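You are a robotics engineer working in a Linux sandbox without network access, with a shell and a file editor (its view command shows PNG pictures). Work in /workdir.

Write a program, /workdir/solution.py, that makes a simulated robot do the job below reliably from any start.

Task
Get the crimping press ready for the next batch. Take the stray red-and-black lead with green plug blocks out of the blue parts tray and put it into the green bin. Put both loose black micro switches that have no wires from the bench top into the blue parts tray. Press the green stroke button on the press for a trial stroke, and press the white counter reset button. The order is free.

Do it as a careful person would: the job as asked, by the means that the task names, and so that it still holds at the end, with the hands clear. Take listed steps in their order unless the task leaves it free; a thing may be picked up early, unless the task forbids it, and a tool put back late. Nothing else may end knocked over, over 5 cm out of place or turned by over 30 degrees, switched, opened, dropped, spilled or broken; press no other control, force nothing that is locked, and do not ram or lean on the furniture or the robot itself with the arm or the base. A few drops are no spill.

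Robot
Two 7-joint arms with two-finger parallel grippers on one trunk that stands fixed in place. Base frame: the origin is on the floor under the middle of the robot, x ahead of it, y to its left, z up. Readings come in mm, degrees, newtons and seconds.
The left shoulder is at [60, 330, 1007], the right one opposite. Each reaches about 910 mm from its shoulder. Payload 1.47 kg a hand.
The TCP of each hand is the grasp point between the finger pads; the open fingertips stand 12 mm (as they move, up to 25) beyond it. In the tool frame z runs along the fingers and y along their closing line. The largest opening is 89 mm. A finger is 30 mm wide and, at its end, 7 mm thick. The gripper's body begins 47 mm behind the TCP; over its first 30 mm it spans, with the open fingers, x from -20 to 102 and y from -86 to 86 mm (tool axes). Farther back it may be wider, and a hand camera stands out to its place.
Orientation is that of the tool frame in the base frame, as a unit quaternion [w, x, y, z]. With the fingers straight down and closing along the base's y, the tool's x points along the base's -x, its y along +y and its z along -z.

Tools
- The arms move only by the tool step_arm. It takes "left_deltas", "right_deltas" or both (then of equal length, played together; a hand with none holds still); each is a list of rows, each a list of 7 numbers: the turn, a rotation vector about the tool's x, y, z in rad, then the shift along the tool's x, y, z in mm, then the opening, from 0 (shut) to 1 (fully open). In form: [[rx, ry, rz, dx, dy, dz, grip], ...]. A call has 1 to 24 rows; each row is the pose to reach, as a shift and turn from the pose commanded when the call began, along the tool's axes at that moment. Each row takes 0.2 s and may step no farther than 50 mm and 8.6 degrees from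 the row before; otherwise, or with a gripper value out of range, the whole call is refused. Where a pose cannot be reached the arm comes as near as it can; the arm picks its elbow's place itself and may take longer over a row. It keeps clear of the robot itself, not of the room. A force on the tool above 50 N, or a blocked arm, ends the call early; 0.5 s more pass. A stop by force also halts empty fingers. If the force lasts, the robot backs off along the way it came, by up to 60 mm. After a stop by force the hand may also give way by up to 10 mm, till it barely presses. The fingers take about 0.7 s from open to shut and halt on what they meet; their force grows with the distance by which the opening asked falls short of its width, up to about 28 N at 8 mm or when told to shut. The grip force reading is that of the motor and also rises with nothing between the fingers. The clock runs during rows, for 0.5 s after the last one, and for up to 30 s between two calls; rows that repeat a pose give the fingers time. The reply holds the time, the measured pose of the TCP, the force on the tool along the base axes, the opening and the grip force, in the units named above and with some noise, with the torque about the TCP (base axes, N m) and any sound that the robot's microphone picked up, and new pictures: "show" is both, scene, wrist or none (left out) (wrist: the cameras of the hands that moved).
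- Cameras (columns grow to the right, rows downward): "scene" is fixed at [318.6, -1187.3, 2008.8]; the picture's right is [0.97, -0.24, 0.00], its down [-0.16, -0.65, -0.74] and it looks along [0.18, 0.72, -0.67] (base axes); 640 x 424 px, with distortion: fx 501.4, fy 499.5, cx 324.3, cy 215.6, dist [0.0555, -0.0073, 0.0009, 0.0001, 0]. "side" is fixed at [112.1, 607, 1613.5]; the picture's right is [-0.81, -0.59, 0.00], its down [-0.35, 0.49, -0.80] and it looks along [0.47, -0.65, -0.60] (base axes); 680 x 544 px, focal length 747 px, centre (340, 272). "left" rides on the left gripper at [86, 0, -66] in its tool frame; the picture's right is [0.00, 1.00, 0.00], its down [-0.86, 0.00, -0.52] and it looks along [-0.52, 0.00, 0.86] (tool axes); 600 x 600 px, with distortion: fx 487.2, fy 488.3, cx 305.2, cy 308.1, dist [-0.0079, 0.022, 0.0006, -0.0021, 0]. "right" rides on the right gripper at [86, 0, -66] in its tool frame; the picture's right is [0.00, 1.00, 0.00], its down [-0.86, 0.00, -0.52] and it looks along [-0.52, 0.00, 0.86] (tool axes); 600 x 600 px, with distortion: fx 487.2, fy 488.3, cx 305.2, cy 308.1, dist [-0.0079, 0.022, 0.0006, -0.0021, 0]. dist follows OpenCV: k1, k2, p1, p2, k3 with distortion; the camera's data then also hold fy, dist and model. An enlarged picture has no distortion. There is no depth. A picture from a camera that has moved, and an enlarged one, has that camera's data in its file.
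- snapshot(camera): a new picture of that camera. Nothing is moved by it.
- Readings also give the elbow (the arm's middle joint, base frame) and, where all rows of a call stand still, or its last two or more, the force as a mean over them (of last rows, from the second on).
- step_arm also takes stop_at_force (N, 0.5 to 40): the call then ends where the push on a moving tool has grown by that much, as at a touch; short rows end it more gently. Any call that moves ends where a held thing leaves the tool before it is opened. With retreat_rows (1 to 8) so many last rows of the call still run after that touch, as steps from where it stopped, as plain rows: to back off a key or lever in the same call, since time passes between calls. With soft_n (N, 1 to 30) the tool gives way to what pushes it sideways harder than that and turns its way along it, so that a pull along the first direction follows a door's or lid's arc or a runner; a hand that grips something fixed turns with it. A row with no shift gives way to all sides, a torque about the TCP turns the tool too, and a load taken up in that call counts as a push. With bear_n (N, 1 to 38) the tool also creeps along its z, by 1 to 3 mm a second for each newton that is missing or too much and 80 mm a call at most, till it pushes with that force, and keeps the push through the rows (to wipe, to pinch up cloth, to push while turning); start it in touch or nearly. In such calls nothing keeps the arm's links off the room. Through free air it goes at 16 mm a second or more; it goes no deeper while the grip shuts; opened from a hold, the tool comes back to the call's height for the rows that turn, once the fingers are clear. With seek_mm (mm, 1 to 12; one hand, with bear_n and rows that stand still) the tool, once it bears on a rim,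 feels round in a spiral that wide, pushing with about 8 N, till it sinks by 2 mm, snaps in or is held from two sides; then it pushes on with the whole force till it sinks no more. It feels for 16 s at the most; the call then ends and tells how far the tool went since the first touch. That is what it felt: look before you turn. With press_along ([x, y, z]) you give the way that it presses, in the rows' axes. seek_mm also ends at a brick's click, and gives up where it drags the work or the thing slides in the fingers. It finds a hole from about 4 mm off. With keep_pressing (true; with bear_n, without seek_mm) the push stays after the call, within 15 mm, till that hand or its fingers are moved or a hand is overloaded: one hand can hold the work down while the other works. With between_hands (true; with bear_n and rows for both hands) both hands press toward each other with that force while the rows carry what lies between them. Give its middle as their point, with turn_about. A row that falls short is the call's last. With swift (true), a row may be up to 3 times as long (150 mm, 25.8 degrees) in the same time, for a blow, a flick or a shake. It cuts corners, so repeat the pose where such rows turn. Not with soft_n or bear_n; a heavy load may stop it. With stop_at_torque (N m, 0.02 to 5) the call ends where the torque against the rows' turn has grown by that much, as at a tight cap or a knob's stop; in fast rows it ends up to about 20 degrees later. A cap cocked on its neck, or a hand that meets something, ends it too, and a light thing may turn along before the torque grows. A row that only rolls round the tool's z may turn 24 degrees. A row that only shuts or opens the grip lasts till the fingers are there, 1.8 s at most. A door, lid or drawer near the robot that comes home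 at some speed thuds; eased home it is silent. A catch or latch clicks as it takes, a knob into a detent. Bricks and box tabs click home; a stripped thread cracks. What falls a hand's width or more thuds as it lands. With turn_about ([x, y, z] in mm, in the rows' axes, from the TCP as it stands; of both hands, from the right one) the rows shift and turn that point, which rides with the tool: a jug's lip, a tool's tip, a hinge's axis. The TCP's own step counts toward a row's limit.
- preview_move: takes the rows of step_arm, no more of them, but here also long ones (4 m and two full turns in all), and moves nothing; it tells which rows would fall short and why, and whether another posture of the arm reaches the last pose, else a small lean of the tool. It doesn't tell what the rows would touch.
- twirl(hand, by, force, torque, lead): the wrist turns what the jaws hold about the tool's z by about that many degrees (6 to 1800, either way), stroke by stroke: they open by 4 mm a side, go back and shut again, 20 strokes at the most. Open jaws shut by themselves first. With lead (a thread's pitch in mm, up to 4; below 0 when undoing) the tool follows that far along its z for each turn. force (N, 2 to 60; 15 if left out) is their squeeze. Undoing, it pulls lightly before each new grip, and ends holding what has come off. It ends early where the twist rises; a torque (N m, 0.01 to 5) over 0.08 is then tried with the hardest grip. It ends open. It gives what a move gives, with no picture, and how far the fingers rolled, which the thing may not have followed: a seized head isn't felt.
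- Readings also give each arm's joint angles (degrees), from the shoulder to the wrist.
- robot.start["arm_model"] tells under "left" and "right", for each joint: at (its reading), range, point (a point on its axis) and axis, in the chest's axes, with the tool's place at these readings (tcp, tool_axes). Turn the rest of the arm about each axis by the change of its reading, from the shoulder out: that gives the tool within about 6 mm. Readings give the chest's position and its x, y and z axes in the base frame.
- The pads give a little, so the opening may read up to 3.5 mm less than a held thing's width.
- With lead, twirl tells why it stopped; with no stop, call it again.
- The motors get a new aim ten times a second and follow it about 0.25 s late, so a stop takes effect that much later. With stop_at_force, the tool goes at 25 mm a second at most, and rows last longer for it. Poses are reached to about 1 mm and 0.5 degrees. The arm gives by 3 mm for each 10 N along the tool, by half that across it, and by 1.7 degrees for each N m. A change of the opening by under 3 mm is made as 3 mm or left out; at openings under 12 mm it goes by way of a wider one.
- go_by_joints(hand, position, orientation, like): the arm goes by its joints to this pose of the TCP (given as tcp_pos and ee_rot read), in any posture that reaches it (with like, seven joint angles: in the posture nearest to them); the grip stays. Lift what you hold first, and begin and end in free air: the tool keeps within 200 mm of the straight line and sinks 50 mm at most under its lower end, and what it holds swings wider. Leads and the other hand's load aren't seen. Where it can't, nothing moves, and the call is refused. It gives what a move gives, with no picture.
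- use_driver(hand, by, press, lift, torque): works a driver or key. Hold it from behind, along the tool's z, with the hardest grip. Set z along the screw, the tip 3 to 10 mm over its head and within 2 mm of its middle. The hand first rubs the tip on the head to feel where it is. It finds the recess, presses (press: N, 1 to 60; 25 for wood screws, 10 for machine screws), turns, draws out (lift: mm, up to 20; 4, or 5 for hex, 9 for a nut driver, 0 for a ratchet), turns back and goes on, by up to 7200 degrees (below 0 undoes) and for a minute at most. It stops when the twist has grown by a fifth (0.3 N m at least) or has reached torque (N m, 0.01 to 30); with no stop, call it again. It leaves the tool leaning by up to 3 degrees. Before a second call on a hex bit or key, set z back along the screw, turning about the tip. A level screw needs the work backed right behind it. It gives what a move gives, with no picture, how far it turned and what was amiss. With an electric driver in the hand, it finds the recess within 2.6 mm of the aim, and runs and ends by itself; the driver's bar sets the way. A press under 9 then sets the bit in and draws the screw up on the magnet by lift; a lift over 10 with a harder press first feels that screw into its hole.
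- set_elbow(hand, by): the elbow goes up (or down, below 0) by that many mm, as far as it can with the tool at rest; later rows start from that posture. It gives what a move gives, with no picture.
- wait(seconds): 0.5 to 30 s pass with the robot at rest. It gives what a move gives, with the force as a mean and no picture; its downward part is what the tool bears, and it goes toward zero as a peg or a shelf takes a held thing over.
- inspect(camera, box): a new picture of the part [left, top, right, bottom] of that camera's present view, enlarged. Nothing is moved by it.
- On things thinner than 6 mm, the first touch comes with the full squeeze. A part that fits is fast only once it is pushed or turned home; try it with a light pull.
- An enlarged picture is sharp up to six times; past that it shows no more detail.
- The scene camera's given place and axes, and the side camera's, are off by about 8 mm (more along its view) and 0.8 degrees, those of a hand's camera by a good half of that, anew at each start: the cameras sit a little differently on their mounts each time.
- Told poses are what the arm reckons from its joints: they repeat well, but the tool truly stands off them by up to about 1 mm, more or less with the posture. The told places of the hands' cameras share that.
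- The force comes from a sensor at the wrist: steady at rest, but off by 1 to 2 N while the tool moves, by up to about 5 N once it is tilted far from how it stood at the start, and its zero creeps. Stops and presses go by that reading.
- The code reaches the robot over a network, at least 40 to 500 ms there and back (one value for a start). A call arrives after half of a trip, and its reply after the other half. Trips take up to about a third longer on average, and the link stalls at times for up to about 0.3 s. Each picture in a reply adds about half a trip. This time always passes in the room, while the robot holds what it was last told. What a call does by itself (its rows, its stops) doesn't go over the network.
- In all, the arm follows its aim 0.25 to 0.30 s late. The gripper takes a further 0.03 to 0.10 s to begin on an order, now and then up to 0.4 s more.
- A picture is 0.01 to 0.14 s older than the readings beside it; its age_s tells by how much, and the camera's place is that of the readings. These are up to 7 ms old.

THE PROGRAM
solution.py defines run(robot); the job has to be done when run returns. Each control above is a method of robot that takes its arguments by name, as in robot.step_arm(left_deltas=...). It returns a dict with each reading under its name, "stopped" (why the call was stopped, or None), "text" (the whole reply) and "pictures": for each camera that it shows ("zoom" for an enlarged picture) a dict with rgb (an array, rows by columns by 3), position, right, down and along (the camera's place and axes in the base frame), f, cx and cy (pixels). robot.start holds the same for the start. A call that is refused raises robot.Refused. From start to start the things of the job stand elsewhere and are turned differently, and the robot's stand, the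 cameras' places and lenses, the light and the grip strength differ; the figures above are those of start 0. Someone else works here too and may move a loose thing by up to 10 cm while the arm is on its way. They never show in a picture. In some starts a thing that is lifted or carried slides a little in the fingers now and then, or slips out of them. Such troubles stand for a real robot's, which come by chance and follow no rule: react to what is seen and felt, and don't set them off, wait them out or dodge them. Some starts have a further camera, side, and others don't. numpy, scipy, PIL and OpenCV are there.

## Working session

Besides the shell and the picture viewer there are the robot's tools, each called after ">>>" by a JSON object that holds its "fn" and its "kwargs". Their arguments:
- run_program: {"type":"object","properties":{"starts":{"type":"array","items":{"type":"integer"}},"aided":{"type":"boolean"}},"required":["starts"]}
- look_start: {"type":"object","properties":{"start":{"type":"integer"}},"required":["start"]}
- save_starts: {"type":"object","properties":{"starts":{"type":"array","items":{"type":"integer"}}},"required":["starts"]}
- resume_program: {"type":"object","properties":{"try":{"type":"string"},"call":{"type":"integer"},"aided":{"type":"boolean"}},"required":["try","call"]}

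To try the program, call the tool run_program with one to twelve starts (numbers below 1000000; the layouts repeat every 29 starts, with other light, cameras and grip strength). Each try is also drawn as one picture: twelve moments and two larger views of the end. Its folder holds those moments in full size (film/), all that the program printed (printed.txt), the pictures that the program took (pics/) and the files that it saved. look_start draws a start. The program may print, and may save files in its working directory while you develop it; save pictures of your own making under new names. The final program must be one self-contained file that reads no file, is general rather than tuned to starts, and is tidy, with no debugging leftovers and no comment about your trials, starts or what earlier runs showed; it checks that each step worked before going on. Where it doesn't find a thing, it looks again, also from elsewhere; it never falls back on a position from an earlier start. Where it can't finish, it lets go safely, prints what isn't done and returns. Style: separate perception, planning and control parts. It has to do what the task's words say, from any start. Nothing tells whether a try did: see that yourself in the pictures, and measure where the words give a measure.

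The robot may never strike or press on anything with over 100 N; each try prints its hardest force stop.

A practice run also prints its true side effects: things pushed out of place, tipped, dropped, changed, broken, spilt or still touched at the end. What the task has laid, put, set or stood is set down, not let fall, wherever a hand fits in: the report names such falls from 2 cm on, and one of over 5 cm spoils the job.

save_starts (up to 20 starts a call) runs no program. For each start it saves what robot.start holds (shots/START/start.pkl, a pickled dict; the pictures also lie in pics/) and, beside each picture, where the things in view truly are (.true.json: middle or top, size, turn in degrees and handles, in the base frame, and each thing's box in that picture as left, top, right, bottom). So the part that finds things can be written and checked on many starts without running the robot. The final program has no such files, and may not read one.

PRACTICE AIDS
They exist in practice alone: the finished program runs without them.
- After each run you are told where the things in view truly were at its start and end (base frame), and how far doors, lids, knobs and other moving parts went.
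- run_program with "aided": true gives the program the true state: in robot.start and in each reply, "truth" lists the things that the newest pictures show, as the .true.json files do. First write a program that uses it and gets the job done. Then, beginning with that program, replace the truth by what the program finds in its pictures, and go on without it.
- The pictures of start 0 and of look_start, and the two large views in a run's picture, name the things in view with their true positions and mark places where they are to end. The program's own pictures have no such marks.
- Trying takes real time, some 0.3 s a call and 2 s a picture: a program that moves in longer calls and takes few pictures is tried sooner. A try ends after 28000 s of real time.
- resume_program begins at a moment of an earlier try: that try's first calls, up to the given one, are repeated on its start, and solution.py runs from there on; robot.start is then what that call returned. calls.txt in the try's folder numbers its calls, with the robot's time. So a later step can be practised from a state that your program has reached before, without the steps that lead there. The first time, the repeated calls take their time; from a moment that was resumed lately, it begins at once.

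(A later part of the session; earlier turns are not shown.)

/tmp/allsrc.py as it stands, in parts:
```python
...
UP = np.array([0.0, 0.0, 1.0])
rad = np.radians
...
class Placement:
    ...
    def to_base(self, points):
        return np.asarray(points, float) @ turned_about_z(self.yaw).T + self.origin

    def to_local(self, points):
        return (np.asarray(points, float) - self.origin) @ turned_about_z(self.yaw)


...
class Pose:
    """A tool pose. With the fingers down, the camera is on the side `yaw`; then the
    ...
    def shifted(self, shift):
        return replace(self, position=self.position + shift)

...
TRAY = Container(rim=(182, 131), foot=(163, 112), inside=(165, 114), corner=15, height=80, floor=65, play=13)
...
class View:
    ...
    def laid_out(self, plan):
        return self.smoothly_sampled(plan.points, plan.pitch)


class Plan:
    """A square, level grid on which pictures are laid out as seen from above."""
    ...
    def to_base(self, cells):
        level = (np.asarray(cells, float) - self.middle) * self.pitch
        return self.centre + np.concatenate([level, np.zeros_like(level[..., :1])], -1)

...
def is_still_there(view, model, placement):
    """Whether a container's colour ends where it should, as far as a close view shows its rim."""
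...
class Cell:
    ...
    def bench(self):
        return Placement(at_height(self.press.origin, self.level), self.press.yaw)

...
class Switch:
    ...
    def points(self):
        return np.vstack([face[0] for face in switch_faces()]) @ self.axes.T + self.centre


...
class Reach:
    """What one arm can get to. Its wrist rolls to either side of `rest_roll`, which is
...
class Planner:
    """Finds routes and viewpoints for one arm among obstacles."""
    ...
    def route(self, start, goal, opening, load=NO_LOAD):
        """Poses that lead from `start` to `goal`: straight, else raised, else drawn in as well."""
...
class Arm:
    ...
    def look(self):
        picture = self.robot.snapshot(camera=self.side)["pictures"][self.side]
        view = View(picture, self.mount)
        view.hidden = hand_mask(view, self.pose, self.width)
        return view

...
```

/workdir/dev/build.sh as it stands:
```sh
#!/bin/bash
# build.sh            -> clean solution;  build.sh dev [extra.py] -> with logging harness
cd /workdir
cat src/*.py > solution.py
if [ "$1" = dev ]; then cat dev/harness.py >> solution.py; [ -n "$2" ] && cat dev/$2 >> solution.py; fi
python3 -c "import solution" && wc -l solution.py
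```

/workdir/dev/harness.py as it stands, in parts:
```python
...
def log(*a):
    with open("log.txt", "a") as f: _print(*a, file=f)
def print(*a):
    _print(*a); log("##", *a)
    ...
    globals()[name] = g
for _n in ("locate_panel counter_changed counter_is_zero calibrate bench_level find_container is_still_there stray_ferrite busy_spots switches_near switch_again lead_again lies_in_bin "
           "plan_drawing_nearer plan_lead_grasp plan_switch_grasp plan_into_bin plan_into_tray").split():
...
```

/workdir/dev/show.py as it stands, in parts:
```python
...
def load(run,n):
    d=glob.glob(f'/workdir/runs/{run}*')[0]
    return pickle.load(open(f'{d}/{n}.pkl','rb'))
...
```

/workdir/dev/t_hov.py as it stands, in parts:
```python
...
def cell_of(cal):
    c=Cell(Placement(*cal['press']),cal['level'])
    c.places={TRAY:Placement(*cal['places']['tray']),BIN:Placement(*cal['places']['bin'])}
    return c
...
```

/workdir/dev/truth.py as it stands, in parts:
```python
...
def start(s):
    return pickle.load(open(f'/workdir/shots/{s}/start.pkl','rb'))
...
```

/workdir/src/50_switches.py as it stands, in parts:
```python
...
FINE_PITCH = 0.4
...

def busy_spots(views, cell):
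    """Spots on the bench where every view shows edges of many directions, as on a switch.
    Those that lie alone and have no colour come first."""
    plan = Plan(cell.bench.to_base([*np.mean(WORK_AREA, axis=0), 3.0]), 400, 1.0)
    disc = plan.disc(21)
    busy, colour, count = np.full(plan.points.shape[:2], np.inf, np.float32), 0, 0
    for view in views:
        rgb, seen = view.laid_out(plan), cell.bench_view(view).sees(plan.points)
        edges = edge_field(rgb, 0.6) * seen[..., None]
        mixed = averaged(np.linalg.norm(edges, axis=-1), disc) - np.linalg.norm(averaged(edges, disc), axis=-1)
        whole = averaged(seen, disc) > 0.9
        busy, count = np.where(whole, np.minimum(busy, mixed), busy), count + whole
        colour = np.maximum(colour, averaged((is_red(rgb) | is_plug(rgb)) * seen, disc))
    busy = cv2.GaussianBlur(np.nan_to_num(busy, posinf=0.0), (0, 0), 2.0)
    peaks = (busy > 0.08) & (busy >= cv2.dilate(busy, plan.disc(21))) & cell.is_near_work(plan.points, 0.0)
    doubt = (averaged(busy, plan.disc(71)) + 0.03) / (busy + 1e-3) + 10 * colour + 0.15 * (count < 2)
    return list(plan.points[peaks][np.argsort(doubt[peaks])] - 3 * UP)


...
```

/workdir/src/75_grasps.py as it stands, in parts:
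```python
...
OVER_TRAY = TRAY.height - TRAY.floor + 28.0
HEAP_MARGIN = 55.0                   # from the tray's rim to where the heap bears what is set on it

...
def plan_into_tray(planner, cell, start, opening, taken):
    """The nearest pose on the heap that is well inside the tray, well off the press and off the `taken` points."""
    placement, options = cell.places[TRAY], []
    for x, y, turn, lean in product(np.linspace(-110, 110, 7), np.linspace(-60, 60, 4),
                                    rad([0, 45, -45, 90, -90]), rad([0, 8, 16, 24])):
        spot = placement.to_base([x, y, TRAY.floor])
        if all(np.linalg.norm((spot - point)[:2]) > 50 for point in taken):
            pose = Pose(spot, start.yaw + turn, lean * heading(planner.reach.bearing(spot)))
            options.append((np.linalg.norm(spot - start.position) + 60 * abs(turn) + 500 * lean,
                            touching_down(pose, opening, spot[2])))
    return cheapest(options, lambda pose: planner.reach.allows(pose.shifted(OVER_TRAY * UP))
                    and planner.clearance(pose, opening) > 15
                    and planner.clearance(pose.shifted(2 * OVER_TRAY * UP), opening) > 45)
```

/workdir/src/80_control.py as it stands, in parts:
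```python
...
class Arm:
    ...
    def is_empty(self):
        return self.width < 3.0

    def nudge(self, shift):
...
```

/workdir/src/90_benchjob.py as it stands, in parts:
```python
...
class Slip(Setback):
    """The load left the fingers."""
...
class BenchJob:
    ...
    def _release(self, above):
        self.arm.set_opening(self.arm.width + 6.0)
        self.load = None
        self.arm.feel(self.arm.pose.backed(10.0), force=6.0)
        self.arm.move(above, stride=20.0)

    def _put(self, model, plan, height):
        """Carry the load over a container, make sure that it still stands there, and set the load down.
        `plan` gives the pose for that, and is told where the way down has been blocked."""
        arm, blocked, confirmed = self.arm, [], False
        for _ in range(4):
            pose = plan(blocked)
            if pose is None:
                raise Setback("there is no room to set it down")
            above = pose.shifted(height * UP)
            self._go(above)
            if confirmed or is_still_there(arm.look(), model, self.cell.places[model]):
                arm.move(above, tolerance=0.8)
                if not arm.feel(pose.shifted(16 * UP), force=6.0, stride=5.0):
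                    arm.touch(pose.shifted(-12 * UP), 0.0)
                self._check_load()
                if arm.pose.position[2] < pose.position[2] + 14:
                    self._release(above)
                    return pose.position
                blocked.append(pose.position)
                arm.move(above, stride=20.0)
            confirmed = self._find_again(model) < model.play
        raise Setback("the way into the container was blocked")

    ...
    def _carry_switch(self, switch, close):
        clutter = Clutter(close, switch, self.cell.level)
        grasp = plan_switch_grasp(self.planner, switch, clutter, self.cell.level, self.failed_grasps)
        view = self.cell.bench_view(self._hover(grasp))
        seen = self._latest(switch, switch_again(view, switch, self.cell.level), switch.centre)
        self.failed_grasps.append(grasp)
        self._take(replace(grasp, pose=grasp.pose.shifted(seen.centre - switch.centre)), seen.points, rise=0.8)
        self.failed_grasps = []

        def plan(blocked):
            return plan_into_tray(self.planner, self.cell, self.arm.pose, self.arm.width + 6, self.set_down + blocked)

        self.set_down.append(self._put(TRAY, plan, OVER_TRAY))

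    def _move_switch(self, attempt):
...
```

```bash
cd /workdir; awk '/FALSIFIED tray/{f=1} f' runs/019_start3/log.txt | grep -v "look\|zoom\|switches_near" | head -90 | cut -c1-190
```

```text
## FALSIFIED tray [ 21.2 -16.2   0. ]
> plan_into_tray 0.1s [ 751.5 -129.8  845.7] y-32 lean[7.7 2.2]
  r t312 n2 [ 550.  -334.2  889. ] y-32 l0 m0.4 [ -1   9   0 119   0  52  32] F [ 0.2  0.4 -1. ] w20.3 e [ 158 -331 1288]  
  r t315 n7 [ 751.7 -129.5  890.3] y-32 l8 m1.6 [14 51  4 57 -3 64 50] F [ 0.3  0.1 -0.4] w20.3 e [ 311 -262 1152]  
  r t316 n1 [ 751.6 -129.8  888.9] y-32 l8 m0.7 [14 51  4 56 -3 65 49] F [ 0.4  0.4 -0.6] w20.3 e [ 312 -263 1151]  
> is_still_there 0.2s False
  r t318 n7 [ 723.7  -44.  1102.7] y-6 l26 m2.1 [ 21  34   7  58 -10  64  34] F [ 0.6  0.7 -0.6] w20.3 e [ 250 -251 1222]  
> find_container 0.2s None
  r t322 n12 [ 711.2  -67.8 1085.1] y-75 l17 m1.1 [28 41 -6 43 -6 81 99] F [ 0.2  0.3 -0.4] w20.3 e [ 269 -226 1192]  
> find_container 0.2s [752.9  13.9 752.5] 101.8
> find_again 31.058362334738817
## switch: FORCED failure
  r t329 n24 [ 711.6  -68.2 1011.1] y-75 l17 m2.2 [ 29  36  -6  64  -7  66 102] F [ 0.4  0.5 -0.6] w20.3 e [ 253 -231 1211]  
  r t335 n24 [710.8 -67.1 941.6] y-75 l17 m0.9 [ 29  37  -6  74  -7  55 103] F [ 0.5  0.4 -0.3] w20.3 e [ 255 -228 1208]  
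  r t340 n24 [711.6 -67.9 869.3] y-75 l17 m0.4 [ 29  41  -7  79  -8  46 105] F [ 0.5  0.3 -0.5] w20.3 e [ 266 -222 1193]  
  r t343 n24 [711.3 -67.8 844.9] y-75 l17 m47.5 [ 29  43  -7  80  -8  43 105] F [0.3 0.4 0.5] w20.3 e [ 271 -219 1185]  STOP
  r t344 n3 [711.4 -67.7 844.9] y-75 l17 m0.3 [ 29  43  -7  80  -8  43 105] F [0.5 0.3 0.2] w20.3 e [ 271 -219 1185]  
  r t346 n3 [711.2 -67.7 845.6] y-75 l17 m0.7 [ 29  43  -7  80  -8  43 105] F [0.6 0.3 1.7] w26.5 e [ 271 -219 1185]  
  r t347 n2 [704.  -66.6 869.2] y-75 l17 m0.4 [ 30  40  -7  82  -8  45 105] F [ 0.3  0.7 -0.5] w26.5 e [ 261 -222 1198]  
  r t349 n5 [703.3 -66.4 966.6] y-75 l17 m1.1 [ 30  35  -7  73  -7  58 103] F [ 0.5  0.6 -0.8] w26.5 e [ 246 -230 1217]  
  r t352 n3 [703.  -66.4 967.4] y-75 l17 m0.9 [ 30  35  -7  73  -7  58 103] F [ 0.3  0.5 -0.5] w88.9 e [ 246 -230 1217]  
  r t356 n14 [ 360.3 -329.7 1156.3] y-0 l0 m0.8 [ 22 -33 -14 114  -8  98   9] F [ 0.2  0.4 -0.4] w88.9 e [ -42 -385 1281]  
> untwist [ 22. -33. -14. 114.  -8.  98.   9.] [ -0. -31.   0. 114.   0.  97.   0.] [ 360.4 -329.7 1156.2] 
  r t362 n17 [ 482.7   12.  1074.6] y105 l9 m1.4 [ 24  10  13  88   6  79 -69] F [0.1 0.4 0. ] w88.9 e [ 149 -277 1286]  
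  r t364 n7 [ 600.3 -116.4 1120.7] y65 l6 m1.8 [ 17  20   3  67   4  89 -44] F [ 0.5  0.5 -0.8] w88.9 e [ 202 -283 1264]  
  r t369 n16 [ 659.  -166.7 1129. ] y-30 l13 m0.7 [ 24  22 -10  66   1  80  45] F [ 0.2  0.4 -0.5] w88.9 e [ 206 -276 1261]  
  r t374 n17 [ 571.4 -139.7 1128.2] y-125 l9 m0.6 [ 35  28 -21  52   4 108 142] F [ 0.6  0.5 -0.4] w88.9 e [ 220 -242 1242]  
  r t377 n10 [ 469.2 -552.1 1124.4] y-125 l7 m1.2 [ 14  -1 -39  92  -7  90 101] F [ 0.1  0.5 -0.7] w88.9 e [ 103 -353 1301]  
  r t382 n19 [ 359.4 -329.9 1157.2] y0 l0 m0.7 [ 45 -37 -27 113 -16 101  20] F [-0.1  0.4 -0.8] w88.9 e [ -22 -446 1268]  
> untwist [ 45. -37. -27. 113. -16. 101.  20.] [  0. -31.   0. 114.  -0.  97.  -0.] [ 359.4 -330.  1156.7] 
  r t386 n8 [ 649.6 -483.8 1128.4] y-35 l9 m0.6 [-9 23 -7 62  0 86 20] F [1.1 0.7 0.4] w88.9 e [ 221 -361 1255]  
  r t392 n21 [ 528.8 -329.8 1123.2] y95 l7 m1.4 [-10   0   6  92   7  90 -99] F [ 0.8  0.7 -0.1] w88.9 e [ 112 -333 1300]  
> find_container 0.9s [754.1  10.3 752.5] 101.3
> find_container 0.7s [ 512.2 -555.8  752.5] 108.5
> busy_spots 3.7s [[459.5 -67.1 752.5]; [ 601.5 -338.1  752.5]; [ 518.5 -107.1  752.5]; [513.5   6.9 752.5]; [526.5 113.9 752.5]; [555.5  18.9 752.5]]22
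  r t398 n3 [ 529.1 -330.6 1123.1] y95 l7 m0.9 [-10   0   6  91   7  90 -99] F [ 0.6  0.4 -0.5] w88.9 e [ 112 -333 1300]  
  r t402 n11 [ 509.9  -33.7 1006.2] y33 l9 m1.5 [  8   6  26 107  -4  59   3] F [ 0.3  0.5 -1.1] w88.9 e [ 132 -296 1294]  
  r t407 n8 [ 661.4 -339.4 1008.9] y-1 l9 m1.4 [-8 18  8 90 -3 64  2] F [ 0.7  0.1 -0.5] w88.9 e [ 199 -342 1270]  
  r t414 n14 [ 614.1 -282.4 1006.6] y79 l9 m1.4 [-16  15  20  94   4  70 -77] F [ 0.5  0.2 -0.4] w88.9 e [ 182 -346 1278]  
> plan_switch_grasp 0.7s [ 601.5 -341.3  777. ] y88 lean[0. 0.] o32.3 w20.3
  r t419 n3 [ 614.  -282.3 1006.7] y79 l9 m0.2 [-16  14  20  94   4  70 -77] F [ 0.6  0.2 -0.4] w32.0 e [ 182 -346 1278]  
  r t421 n5 [ 601.4 -342.   836.7] y88 l0 m0.7 [-18  24  18 110 -10  48 -83] F [ 0.5  0.5 -0.5] w31.7 e [ 220 -364 1255]  
> switch_again 0.1s [ 601.1 -340.9  755.7] y-92 up[0. 0. 1.] s0.69 w1.00
  r t423 n3 [ 601.3 -340.9  795.1] y88 l0 m0.2 [-17  28  17 111 -11  43 -82] F [ 0.2  0.6 -0.1] w32.0 e [ 238 -368 1242]  
  r t427 n24 [ 601.2 -340.8  774.8] y88 l0 m8.2 [-16  30  16 111 -13  40 -80] F [0.5 0.4 0.1] w32.0 e [ 247 -369 1235]  STOP
  r t429 n3 [ 601.3 -341.   776. ] y88 l0 m0.4 [-16  30  16 111 -13  40 -80] F [ 0.5  0.5 -0.1] w32.0 e [ 247 -369 1236]  
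  r t431 n8 [ 601.3 -340.9  776. ] y88 l0 m0.1 [-16  30  16 111 -13  40 -80] F [ 0.5  0.4 -0.3] w20.3 e [ 247 -369 1236]  
  r t433 n8 [ 600.8 -341.2  789.8] y88 l0 m0.6 [-16  28  16 111 -12  42 -81] F [ 0.3  0.  -0.3] w20.3 e [ 240 -368 1241]  
  r t435 n4 [ 601.5 -340.9  837. ] y88 l0 m0.4 [-18  24  18 110  -9  48 -83] F [ 0.4  0.3 -0.3] w20.3 e [ 220 -364 1256]  
> plan_into_tray 0.1s [ 752.2 -102.7  845.5] y88 lean[7.6 2.5]
  r t436 n2 [ 601.4 -340.8  888.5] y88 l0 m0.1 [-18  19  19 107  -7  55 -84] F [ 0.1  0.3 -0.4] w20.3 e [ 201 -359 1268]  
  r t439 n7 [ 752.8 -103.2  888.7] y88 l8 m0.8 [ 10  55  18  51 -16  68 -64] F [ 0.4  0.3 -0.6] w9.1 e [ 322 -268 1133]  stopped in row 7 (right hand): the held thing left the tool; the comm
## switch: the arm fell short
  r t439 n24 [ 752.8 -103.1  888.5] y88 l8 m70.9 [ 10  55  18  51 -16  68 -64] F [ 0.6  0.4 -0.2] w0.0 e [ 322 -268 1133]  stopped in row 1 (right hand): the held thing left the tool; the co
  r t442 n3 [ 752.6 -101.8  887.1] y88 l8 m2.0 [ 10  56  18  50 -16  68 -64] F [ 0.5  0.3 -0.3] w0.0 e [ 323 -267 1132]  
  r t443 n3 [ 752.7 -101.8  887.5] y88 l8 m0.4 [ 10  56  18  50 -16  68 -64] F [ 0.4  0.2 -0.4] w6.0 e [ 323 -267 1132]  
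  r t444 n2 [ 748.6 -103.   912.8] y88 l8 m0.9 [ 10  53  18  50 -16  70 -64] F [ 0.6  0.1 -0.8] w6.0 e [ 318 -268 1141]  
  r t446 n3 [ 739.6 -106.   967.5] y88 l8 m0.5 [ 10  51  18  46 -15  77 -64] F [ 0.5  0.4 -0.5] w6.0 e [ 311 -267 1154]  
  r t447 n3 [ 739.7 -106.2  967.6] y88 l8 m0.2 [ 10  51  18  46 -15  77 -64] F [ 0.3  0.2 -0.3] w88.9 e [ 311 -267 1154]  
  r t451 n14 [ 358.9 -329.9 1156.5] y-0 l0 m1.2 [-11 -32   7 115   4  97  -4] F [ 0.6  0.4 -0.4] w88.9 e [ -48 -303 1283]  
  r t456 n20 [ 433.6   11.4 1127. ] y130 l9 m1.4 [ 20   8  20  82   6  91 -90] F [ 0.6  0.1 -0.7] w88.9 e [ 137 -283 1291]  
  r t459 n7 [ 547.2 -103.4 1122. ] y90 l6 m0.4 [ 13  11  11  78   3  88 -66] F [ 0.3  0.4 -0.3] w88.9 e [ 164 -296 1284]  
  r t464 n17 [ 643.6  -84.8 1139.7] y-5 l18 m1.1 [ 26  21   1  66 -10  77  32] F [ 0.2  0.3 -0.5] w88.9 e [ 200 -262 1261]  
  r t468 n17 [ 618.7 -136.2 1075.3] y-100 l9 m1.7 [ 30  32 -13  56  -1  98 119] F [0.4 0.4 0.3] w88.9 e [ 238 -242 1229]  
  r t472 n11 [ 422.7 -548.  1112.3] y-100 l18 m1.2 [ 13 -30 -33 122 -23  69  87] F [ 0.8  0.2 -0.3] w88.9 e [ -41 -383 1282]  
  r t476 n15 [ 667.4 -441.9 1129.2] y-10 l9 m1.7 [ 13  29 -39  59  19  89  -9] F [ 0.2  0.5 -0.3] w88.9 e [ 240 -321 1244]  
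  r t479 n8 [ 358.5 -330.2 1154.1] y0 l1 m3.3 [ 34 -36 -20 115 -12  98  14] F [ 0.   0.4 -0.7] w88.9 e [ -38 -417 1274]  
> untwist [ 34. -36. -20. 115. -12.  98.  14.] [ -0. -32.   0. 115.  -0.  96.  -0.] [ 358.4 -330.  1154.2] 
  r t485 n20 [ 461.8 -545.3 1123.7] y-130 l7 m0.5 [-26  -2   1  93  -7  91 106] F [-0.5  0.4 -0.3] w88.9 e [ 100 -348 1301]  
> find_container 0.7s [754.4  11.3 752.5] 100.9
> find_container 0.6s [ 512.1 -556.7  752.5] 108.5
> busy_spots 4.0s [[456.5 -66.1 752.5]; [ 515.5 -108.1  752.5]; [ 709.5 -191.1  752.5]; [529.5 113.9 752.5]; [542.5  54.9 752.5]; [503.5  85.9 752.5]]22
  r t492 n3 [ 462.  -545.2 1123.3] y-130 l7 m0.5 [-26  -2   1  93  -7  91 105] F [ 0.1  0.3 -0.6] w88.9 e [ 100 -348 1301]  
  r t497 n22 [ 439.3 -247.5 1058.5] y13 l5 m1.2 [  0 -14   9 116   5  83  -5] F [ 0.1  0.3 -0.5] w88.9 e [  39 -322 1304]  
  r t501 n17 [ 423.   -15.3 1008. ] y124 l9 m0.8 [ 20   0  17 110   9  69 -90] F [ 0.4  0.3 -0.2] w88.9 e [ 103 -298 1300]  
  r t509 n7 [ 697.  -132.  1007.2] y102 l9 m0.7 [ 11  46   7  44   4  90 -86] F [0.5 0.3 0.1] w88.9 e [ 301 -278 1173]  
  r t514 n8 [437.9 110.7 997.5] y133 l18 m0.6 [ 25   9  23 107   5  48 -88] F [ 0.7 -0.2 -0.3] w88.9 e [ 136 -271 1289]  
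  r t524 n4 [ 359.8  -35.5 1007. ] y126 l9 m1.2 [ 20 -12  18 123  14  68 -94] F [ 0.6  0.4 -0.7] w88.9 e [  41 -319 1304]  
  r t529 n4 [ 490.3   46.4 1004.5] y125 l12 m1.1 [ 21  13  20  98   5  61 -88] F [ 0.5  0.4 -0.7] w88.9 e [ 160 -274 1282]  
  r t536 n4 [ 379.2  163.5 1007.4] y141 l9 m0.7 [ 33  24  26  82  -1  75 -83] F [ 0.5  0.4 -0.6] w88.9 e [ 182 -223 1256]  
  r t540 n1 [ 356.8  130.7 1014. ] y141 l9 m1.2 [ 30  15  28  93   2  73 -86] F [ 0.6  0.6 -0.4] w88.9 e [ 152 -250 1279]  
  r t546 n22 [ 695.8 -147.9 1015.4] y14 l17 m1.7 [19 25 -1 80 -7 60  7] F [ 0.3  0.6 -0.4] w88.9 e [ 224 -275 1249]  
  r t547 n4 [ 755.4 -199.9 1015.1] y-9 l21 m0.9 [17 33 -6 71 -5 57 23] F [ 0.4  0.2 -0.6] w88.9 e [ 256 -276 1225]  
  r t549 n1 [ 795.6 -191.9 1014.8] y-9 l21 m0.7 [15 45 -6 50 -4 65 22] F [0.6 0.1 0. ] w88.9 e [ 297 -270 1176]  
  r t556 n22 [ 454.5   97.7 1006.4] y116 l9 m2.4 [ 23  16  26  95  -2  63 -68] F [ 0.6  0.4 -0.4] w88.9 e [ 166 -260 1276]  
  r t558 n4 [ 391.3  148.1 1004.7] y139 l12 m0.6 [ 25  16  31  96   0  61 -85] F [ 0.5  0.4 -1. ] w88.9 e [ 160 -254 1277]  
  r t564 n4 [441.6 102.6 986.2] y132 l26 m0.9 [ 18   5  30 118   9  33 -92] F [ 0.5  0.5 -0.4] w88.9 e [ 118 -284 1295]  
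  r t569 n11 [ 735.5 -282.7  970.9] y91 l9 m3.8 [ -1  47   5  48   5  84 -89] F [0.3 0.7 0.1] w88.9 e [ 311 -331 1167]  
  r t576 n4 [ 723.4 -423.   967.4] y78 l9 m1.1 [-12  45   2  53   8  82 -89] F [ 0.4  0.2 -0.5] w88.9 e [ 298 -379 1179]  
## switch: no loose switch was found
```

```bash
cd /workdir && grep -n "slipped" runs/019_start9/log.txt; n=$(grep -n "slipped" runs/019_start9/log.txt | head -1 | cut -d: -f1); sed -n "$((n-24)),$((n+4))p" runs/019_start9/log.txt | cut -c1-260
```

```text
169:## switch: it slipped out of the fingers
> switches_near 1.8s [[ 408.2 -301.2  751.1] y104 up[0. 0. 1.] s0.73 w0.01]1
  r t264 n22 [ 422.4 -237.9 1003.4] y67 l7 m0.8 [  1 -22   9 133  10  67 -62] F [0.7 0.  0.3] w88.4 e [  -2 -323 1298]  
  r t265 n3 [ 414.3 -240.9 1002.7] y85 l9 m0.7 [  4 -24   4 135  12  67 -81] F [ 0.7  0.3 -0.2] w88.4 e [  -9 -331 1297]  
  look 39
  zoom 40 [ 408.2 -301.2  747.9]
> switches_near 1.3s [[ 408.2 -300.8  751.1] y104 up[0. 0. 1.] s0.69 w0.01]1
> switches_near 1.4s [[ 408.2 -301.2  751.1] y104 up[0. 0. 1.] s0.73 w0.01]1
> plan_switch_grasp 1.2s [ 405.8 -291.5  772.4] y104 lean[-0.  0.] o32.3 w20.3
  r t271 n3 [ 414.3 -240.9 1002.9] y84 l9 m0.3 [  4 -24   4 135  12  67 -81] F [0.4 0.  0.2] w31.7 e [  -9 -331 1297]  
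  r t273 n5 [ 404.7 -290.7  831.6] y104 l0 m1.5 [  4 -10   3 153   1  37 -98] F [0.6 0.3 0.2] w31.7 e [  62 -327 1305]  
  look 41
> switch_again 0.1s [ 408.2 -302.   751.1] y104 up[0. 0. 1.] s0.67 w1.00
  r t274 n3 [ 406.  -293.5  790.8] y104 l0 m1.3 [  4  -2   2 154   0  28 -99] F [ 0.4 -0.1  0.4] w31.7 e [ 101 -325 1302]  
  r t275 n1 [ 406.2 -292.   790.8] y104 l0 m0.7 [  4  -2   2 154   0  28 -98] F [0.6 0.  0.3] w31.7 e [ 101 -325 1302]  
  r t279 n24 [ 406.4 -292.2  774.7] y104 l0 m11.7 [  4   1   2 154   0  25 -98] F [ 0.7 -0.1  0.6] w31.7 e [ 117 -324 1299]  STOP
  r t280 n3 [ 405.  -291.4  775.7] y104 l0 m1.6 [  4   1   3 154   0  25 -98] F [ 0.4  0.  -0.1] w31.7 e [ 115 -324 1299]  
  r t282 n7 [ 405.7 -291.4  775.9] y104 l0 m0.7 [  4   1   3 154   0  25 -98] F [0.5 0.1 0.3] w20.3 e [ 115 -324 1299]  
  r t285 n8 [ 405.7 -292.3  789.4] y104 l0 m1.0 [  4  -2   2 154   0  28 -98] F [ 0.3 -0.1  0.1] w20.3 e [ 101 -325 1302]  
  r t286 n3 [ 405.6 -291.4  832.6] y104 l0 m1.0 [  4 -10   3 152   0  37 -98] F [ 0.4 -0.3  0.4] w20.3 e [  62 -327 1305]  
## FALSIFIED tray [ 24.5 -19.3   0. ]
> plan_into_tray 0.1s [ 696.7 -179.9  837.7] y104 lean[0. 0.]
  r t287 n2 [ 405.3 -291.3  881.1] y104 l1 m0.5 [  4 -16   2 149   0  48 -98] F [0.6 0.  0.3] w20.3 e [  27 -330 1303]  
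  r t289 n7 [ 697.7 -180.8  881.2] y104 l0 m1.4 [ 10  42   5  72  -4  67 -89] F [ 0.3 -0.1  0.6] w20.3 e [ 290 -286 1191]  
  r t290 n1 [ 696.5 -179.8  880.6] y104 l0 m0.3 [ 10  41   5  72  -4  67 -89] F [0.4 0.  0.3] w0.0 e [ 289 -286 1192]  stopped in row 1 (right hand): the held thing left the tool; the commanded pose is now the measured one
## switch: it slipped out of the fingers
  r t292 n3 [ 696.5 -179.8  880.6] y104 l0 m0.0 [ 10  41   5  72  -4  67 -89] F [ 0.4 -0.1  0.3] w5.9 e [ 289 -286 1192]  
  r t293 n2 [ 696.6 -179.9  905.5] y104 l0 m0.1 [ 10  40   6  70  -4  70 -89] F [0.  0.2 0.2] w5.9 e [ 286 -286 1196]  
  r t294 n3 [ 696.4 -179.7  962.7] y104 l0 m0.3 [ 10  40   6  62  -4  79 -89] F [ 0.7  0.1 -0.5] w5.9 e [ 283 -286 1200]  
  r t296 n3 [ 696.6 -179.7  963.2] y104 l0 m0.5 [ 10  40   6  62  -4  79 -89] F [ 0.6 -0.1  0.2] w88.7 e [ 283 -286 1200]  
```

```bash
cd /workdir && python3 - <<'E'
def sub(f,a,b):
    s=open(f).read(); assert s.count(a)==1,(f,a,s.count(a)); open(f,'w').write(s.replace(a,b))
sub('src/80_control.py','''        return self.width < 3.0
''','''        return self.width < 3.0 or "left the tool" in (self.stopped or "")
''')
f='src/75_grasps.py'
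sub(f,'HEAP_MARGIN = 55.0 ','HEAP_MARGIN = 66.0 ')
sub(f,'''    """The nearest pose on the heap that is well inside the tray, well off the press and off the `taken` points."""''',
'''    """A near pose on the heap, well off the press and the `taken` points, and if it can be, off the heap's edge."""''')
sub(f,'''product(np.linspace(-110, 110, 7), np.linspace(-60, 60, 4),''','''product(np.linspace(-110, 110, 9), np.linspace(-60, 60, 5),''')
sub(f,'''            options.append((np.linalg.norm(spot - start.position) + 60 * abs(turn) + 500 * lean,
''','''            outlying = max(abs(x) - 83, 0) + max(abs(y) - 30, 0)
            options.append((np.linalg.norm(spot - start.position) + 3 * outlying + 60 * abs(turn) + 500 * lean,
''')
E
grep -n "is_empty" src/*.py; cd dev; cat > t_tray.py <<'E'
from t_hov import *
seen=set()
for d in sorted(glob.glob('/workdir/runs/0[01][278]*')):
    cals=sorted(glob.glob(d+'/d*_cal.pkl'))
    if not cals: continue
    c=cell_of(pickle.load(open(cals[0],'rb'))); key=tuple((c.places[TRAY].origin[:2]/50).round())
    if key in seen: continue
    seen.add(key)
    pl=Planner(Reach(np.array([60,-330,1007.]),0.0),c.obstacles); o=[]
    for yaw in (-90,0,100):
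        taken=[]
        for k in range(2):
            st=Pose(c.bench.to_base([-120,-450,90]),rad(yaw))
            p=plan_into_tray(pl,c,st,26,taken); taken.append(p.position)
            o.append(f"{c.places[TRAY].to_local(p.position)[:2].round().astype(int)}l{np.degrees(np.linalg.norm(p.lean)):.0f}"+('' if pl.route(st,p.shifted(OVER_TRAY*UP),20) else 'NOROUTE'))
    print(d[-12:],c.places[TRAY].origin[:2].round(),*o)
E
python3 t_tray.py
```

```text
src/80_control.py:65:    def is_empty(self):
src/90_benchjob.py:77:        if self.load and self.arm.is_empty:
src/90_benchjob.py:147:        if arm.is_empty or arm.width > grasp.width + 4:
src/90_benchjob.py:195:        if not arm.is_empty:
s/007_start1 [754.  10.] [-82  60]l0 [-28  34]l8 [-82  60]l0 [-28  34]l8 [-82  60]l0 [-28  34]l8
/007_start11 [755. -39.] [-82  60]l0 [-28  60]l0 [-82  60]l0 [-28  60]l0 [-82  60]l0 [-28  60]l0
/007_start16 [755. 160.] [-86  68]l16 [-33  44]l24 [-86  68]l16 [-33  43]l24 [-86  68]l16 [-33  43]l24
s/007_start2 [756. -91.] [-83  30]l0 [-28  30]l0 [-83  30]l0 [-28  30]l0 [-83  30]l0 [-28  30]l0
s/007_start4 [704. -41.] [-83  30]l0 [-28  30]l0 [-83  30]l0 [-28  30]l0 [-83  30]l0 [-28  30]l0
s/007_start8 [706.   9.] [-82  30]l0 [-27  30]l0 [-82  30]l0 [-27  30]l0 [-82  30]l0 [-27  30]l0
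/008_start71 [807. -89.] [-83  64]l8 [-28  64]l8 [-83  64]l8 [-28  64]l8 [-83  64]l8 [-28  64]l8
/008_start73 [806. -42.] [-83  64]l8 [-28  64]l8 [-83  64]l8 [-28  64]l8 [-83  64]l8 [-28  64]l8
012_start122 [705. -89.] [-82  30]l0 [-28  30]l0 [-82  30]l0 [-28  30]l0 [-82  30]l0 [-28  30]l0
012_start140 [754.  61.] [-83  64]l8 [-29  64]l8 [-83  64]l8 [-29  64]l8 [-83  64]l8 [-29  64]l8
```

```bash
cd /workdir && sed -n 60,135p src/40_press.py && cat src/85_pressjob.py
```

```text
            continue
        ray = view.rays(centre)
        stroke = view.origin + ray * view.focal[0] * STROKE_DIAMETER / (2 * radius) / (ray @ view.axes[:, 2])
        for red_centre, red_area, _ in reds:
            red_ray = view.rays(red_centre)
            line = view.origin + red_ray * (stroke[0] - view.origin[0]) / red_ray[0] - stroke
            if abs(line[1] - KNOB_DISTANCE) > 28 or abs(line[2]) > 10 or not 0.7 < red_area / area < 3.0:
                continue
            scale = line[1] / KNOB_DISTANCE
            across, up = np.meshgrid(np.arange(-22, 22.1, 0.5), np.arange(-16, 16.1, 0.5))
            patch = stroke + line / 2 + scale * np.stack([0 * up, across, up], -1)
            radii = np.hypot(*np.mgrid[-10:10.1:0.5, -10:10.1:0.5])
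            disc = (radii < RESET_DIAMETER / 2).astype(np.float32)
            match = cv2.matchTemplate(view.sample(grey, patch), disc, cv2.TM_CCOEFF_NORMED)
            _, best, _, (column, row) = cv2.minMaxLoc(match)
            if best > 0.55:
                return stroke, patch[row + 20, column + 20]
    return None


@dataclass
class Panel:
    press: Placement
    stroke: np.ndarray
    reset: np.ndarray


def locate_panel(views):
    """The panel, from the views that show both buttons, or None."""
    seen = [(view, *found) for view in views if (found := controls_in(view)) is not None]
    if len(seen) < 2:
        return None
    cameras, strokes, resets = zip(*seen)
    (stroke, miss_stroke), (reset, miss_reset) = triangulate(cameras, strokes), triangulate(cameras, resets)
    if max(miss_stroke, miss_reset) > 5 or abs(np.linalg.norm(reset - stroke) - KNOB_DISTANCE / 2) > 6:
        return None
    yaw = yaw_of(reset - stroke) - yaw_of([-RESET_PROUD, KNOB_DISTANCE / 2])
    return Panel(Placement(stroke, yaw), stroke, reset + RESET_PROUD * heading(yaw))


def counter_digits(view, panel):
    """The counter's glowing digits as an image of fixed size, or None where none are seen."""
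    (y0, y1), (z0, z1) = COUNTER_WINDOW
    y, z = np.meshgrid(np.arange(y1 + 8, y0 - 8, -0.25), np.arange(z1 + 8, z0 - 8, -0.25))
    patch = view.sample(view.rgb, panel.press.to_base(np.stack([0 * y + 4, y, z], -1))).astype(np.float32)
    glow = np.maximum(patch[..., 0] - patch[..., 2], 0)
    lit = glow > max(50.0, 0.5 * glow.max())
    if lit.sum() < 400:
        return None
    left, top, width, height = cv2.boundingRect(lit.astype(np.uint8))
    digits = cv2.resize(glow[top:top + height, left:left + width] / glow.max(), (96, 32))
    return cv2.GaussianBlur(digits, (0, 0), 1.0)


def likeness(image, part):
    """How well `part`, less its border, matches `image` somewhere."""
    return cv2.matchTemplate(image, part[2:-2, 3:-3], cv2.TM_CCOEFF_NORMED).max()


def counter_changed(before, after):
    return before is not None and after is not None and likeness(before[:, -26:], after[:, -26:]) < 0.75


def counter_is_zero(digits):
    """All four digits look alike, and are hollow."""
    if digits is None:
        return False
    hollow = digits[12:20, 9:13].mean() < 0.5 * digits[12:20, :22].max()
    return hollow and all(likeness(digits[:, k:k + 28], digits[:, :24]) > 0.8 for k in (22, 46, 68))


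# ======================================================================================
# Control: the press's buttons
# ======================================================================================

class Unfinished(Exception):
    """A step could not be done."""


class PressJob:
    """Finds the panel with the left hand and presses its two buttons."""

    STANDOFF = 45.0

    def __init__(self, robot):
        self.arm = Arm(robot, "left", rest_roll=np.pi)
        self.panel = None

    @staticmethod
    def _facing(position, pitch, turn=0.0, roll=0.0):
        """Fingers ahead, `pitch` below level, with the camera under them."""
        return Pose(np.asarray(position, float), np.pi + turn + roll, (np.pi / 2 - pitch) * heading(turn))

    def _go(self, pose, **options):
        if not self.arm.move(pose, **options):
            raise Unfinished("the left arm could not get to its pose")

    def _search(self):
        """Look ahead from one place after another; yields rough places of the stroke button."""
        shoulder = self.arm.reach.shoulder
        for y, z in ((-60, 175), (-170, 175), (70, 175), (-60, 100), (-60, 250)):
            self.arm.move(self._facing(shoulder + [280, y, z], rad(31)))
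            found = controls_in(self.arm.look())
            if found is not None:
                yield found[0]

    def find_panel(self):
        for rough in self._search():
            pictures = [self.arm.look().picture]
            x = self.arm.pose.position[0]
            for y, z, turn, roll in ((-45, 50, 12, -20), (95, 50, -15, -25), (25, 110, 0, 10)):
                position = [x + 25, rough[1] + y, rough[2] + z]
                self.arm.move(self._facing(position, rad(31 + (z - 50) / 4), rad(turn), rad(roll)))
                pictures.append(self.arm.look().picture)
            self.arm.mount, _ = calibrate(pictures, heading(0.0))
            self.panel = locate_panel([View(picture, self.arm.mount) for picture in pictures])
            if self.panel is not None:
                return
        raise Unfinished("the press's panel was not found")

    def _before(self, button, distance):
        """The pose with the shut fingertips at a distance in front of a button's face."""
        pose = self._facing(button, 0.0, self.panel.press.yaw)
        return pose.backed(BUTTON_HEIGHT + tip_length(0.0) + distance)

    def _read_counter(self):
        self._go(self._before(self.panel.stroke + 5 * UP, 80.0))
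        return counter_digits(self.arm.look(), self.panel)

    def _push(self, button):
        """Touch a button and push it home by small steps. True if it clicked."""
        arm = self.arm
        self._go(self._before(button, self.STANDOFF))
        self._go(self._before(button, 12.0), stride=15.0, tolerance=1.5)
        inward, unloaded = arm.pose.axes[:, 2], arm.force
        arm.feel(self._before(button, -10.0), force=1.5, stride=1.0)
        clicked, limit = False, 42.0
        for _ in range(24):
            push = (unloaded - arm.force) @ inward
            if "click" in arm.heard and not clicked:
                clicked, limit = True, min(limit, push + 5.0)
            if push > limit:
                break
            arm.nudge(inward)
        self._go(self._before(button, self.STANDOFF), stride=15.0)
        return clicked

    def trial_stroke(self):
        self.arm.set_opening(0.0)
        before = self._read_counter()
        for _ in range(3):
            clicked = self._push(self.panel.stroke)
            if counter_changed(before, self._read_counter()) or clicked:
                return
        raise Unfinished("the trial stroke did not happen")

    def reset_counter(self):
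        for _ in range(3):
            clicked = self._push(self.panel.reset)
            if counter_is_zero(self._read_counter()) or clicked:
                return
        raise Unfinished("the counter was not reset")

    def park(self):
        shoulder, position = self.arm.reach.shoulder, self.arm.pose.position
        self.arm.move(self._facing([shoulder[0] + 290, position[1], shoulder[2] + 175], rad(35)))
        self.arm.move(self._facing(shoulder + [230, 110, 200], rad(55)))
```

```bash
cd /workdir && python3 - <<'E'
def sub(f,a,b):
    s=open(f).read(); assert s.count(a)==1,(f,a,s.count(a)); open(f,'w').write(s.replace(a,b))
sub('src/50_switches.py','''def busy_spots(views, cell):''','''def has_appeared(before, after, spot):
    """Whether two views from one place differ at a spot, as when a switch has been set down there."""
    old, new = (np.log(view.laid_out(Plan(spot, half_width, FINE_PITCH)).mean(-1) + 15)
                for view, half_width in ((before, 11), (after, 8)))
    return cv2.matchTemplate(old, new, cv2.TM_CCOEFF_NORMED).max() < 0.75


def busy_spots(views, cell):''')
f='src/90_benchjob.py'
sub(f,'''        `plan` gives the pose for that, and is told where the way down has been blocked."""''',
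'''        `plan` gives the pose for that, and is told where the way down has been blocked.
        Returns the load's new place, and the view from over it that was taken before."""''')
sub(f,'''            if confirmed or is_still_there(arm.look(), model, self.cell.places[model]):''',
'''            view = arm.look()
            if confirmed or is_still_there(view, model, self.cell.places[model]):''')
sub(f,'''                    self._release(above)
                    return pose.position
''','''                    place = arm.pose.position + arm.pose.axes @ self.load.points.mean(0)
                    self._release(above)
                    return place, view
''')
sub(f,'''        self.set_down.append(self._put(TRAY, plan, OVER_TRAY))
''','''        place, before = self._put(TRAY, plan, OVER_TRAY)
        if not has_appeared(before, self.arm.look(), place):
            raise Slip("it does not show where it was set down")
        self.set_down.append(place)
''')
sub('dev/harness.py','switch_again lead_again','switch_again has_appeared lead_again')
E
cat >> dev/harness.py <<'E'
_ha0 = has_appeared
def has_appeared(before, after, spot):
    log("> appeared_at", np.round(spot, 1).tolist()); return _ha0(before, after, spot)
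E
dev/build.sh dev
```

```text
1931 solution.py
```

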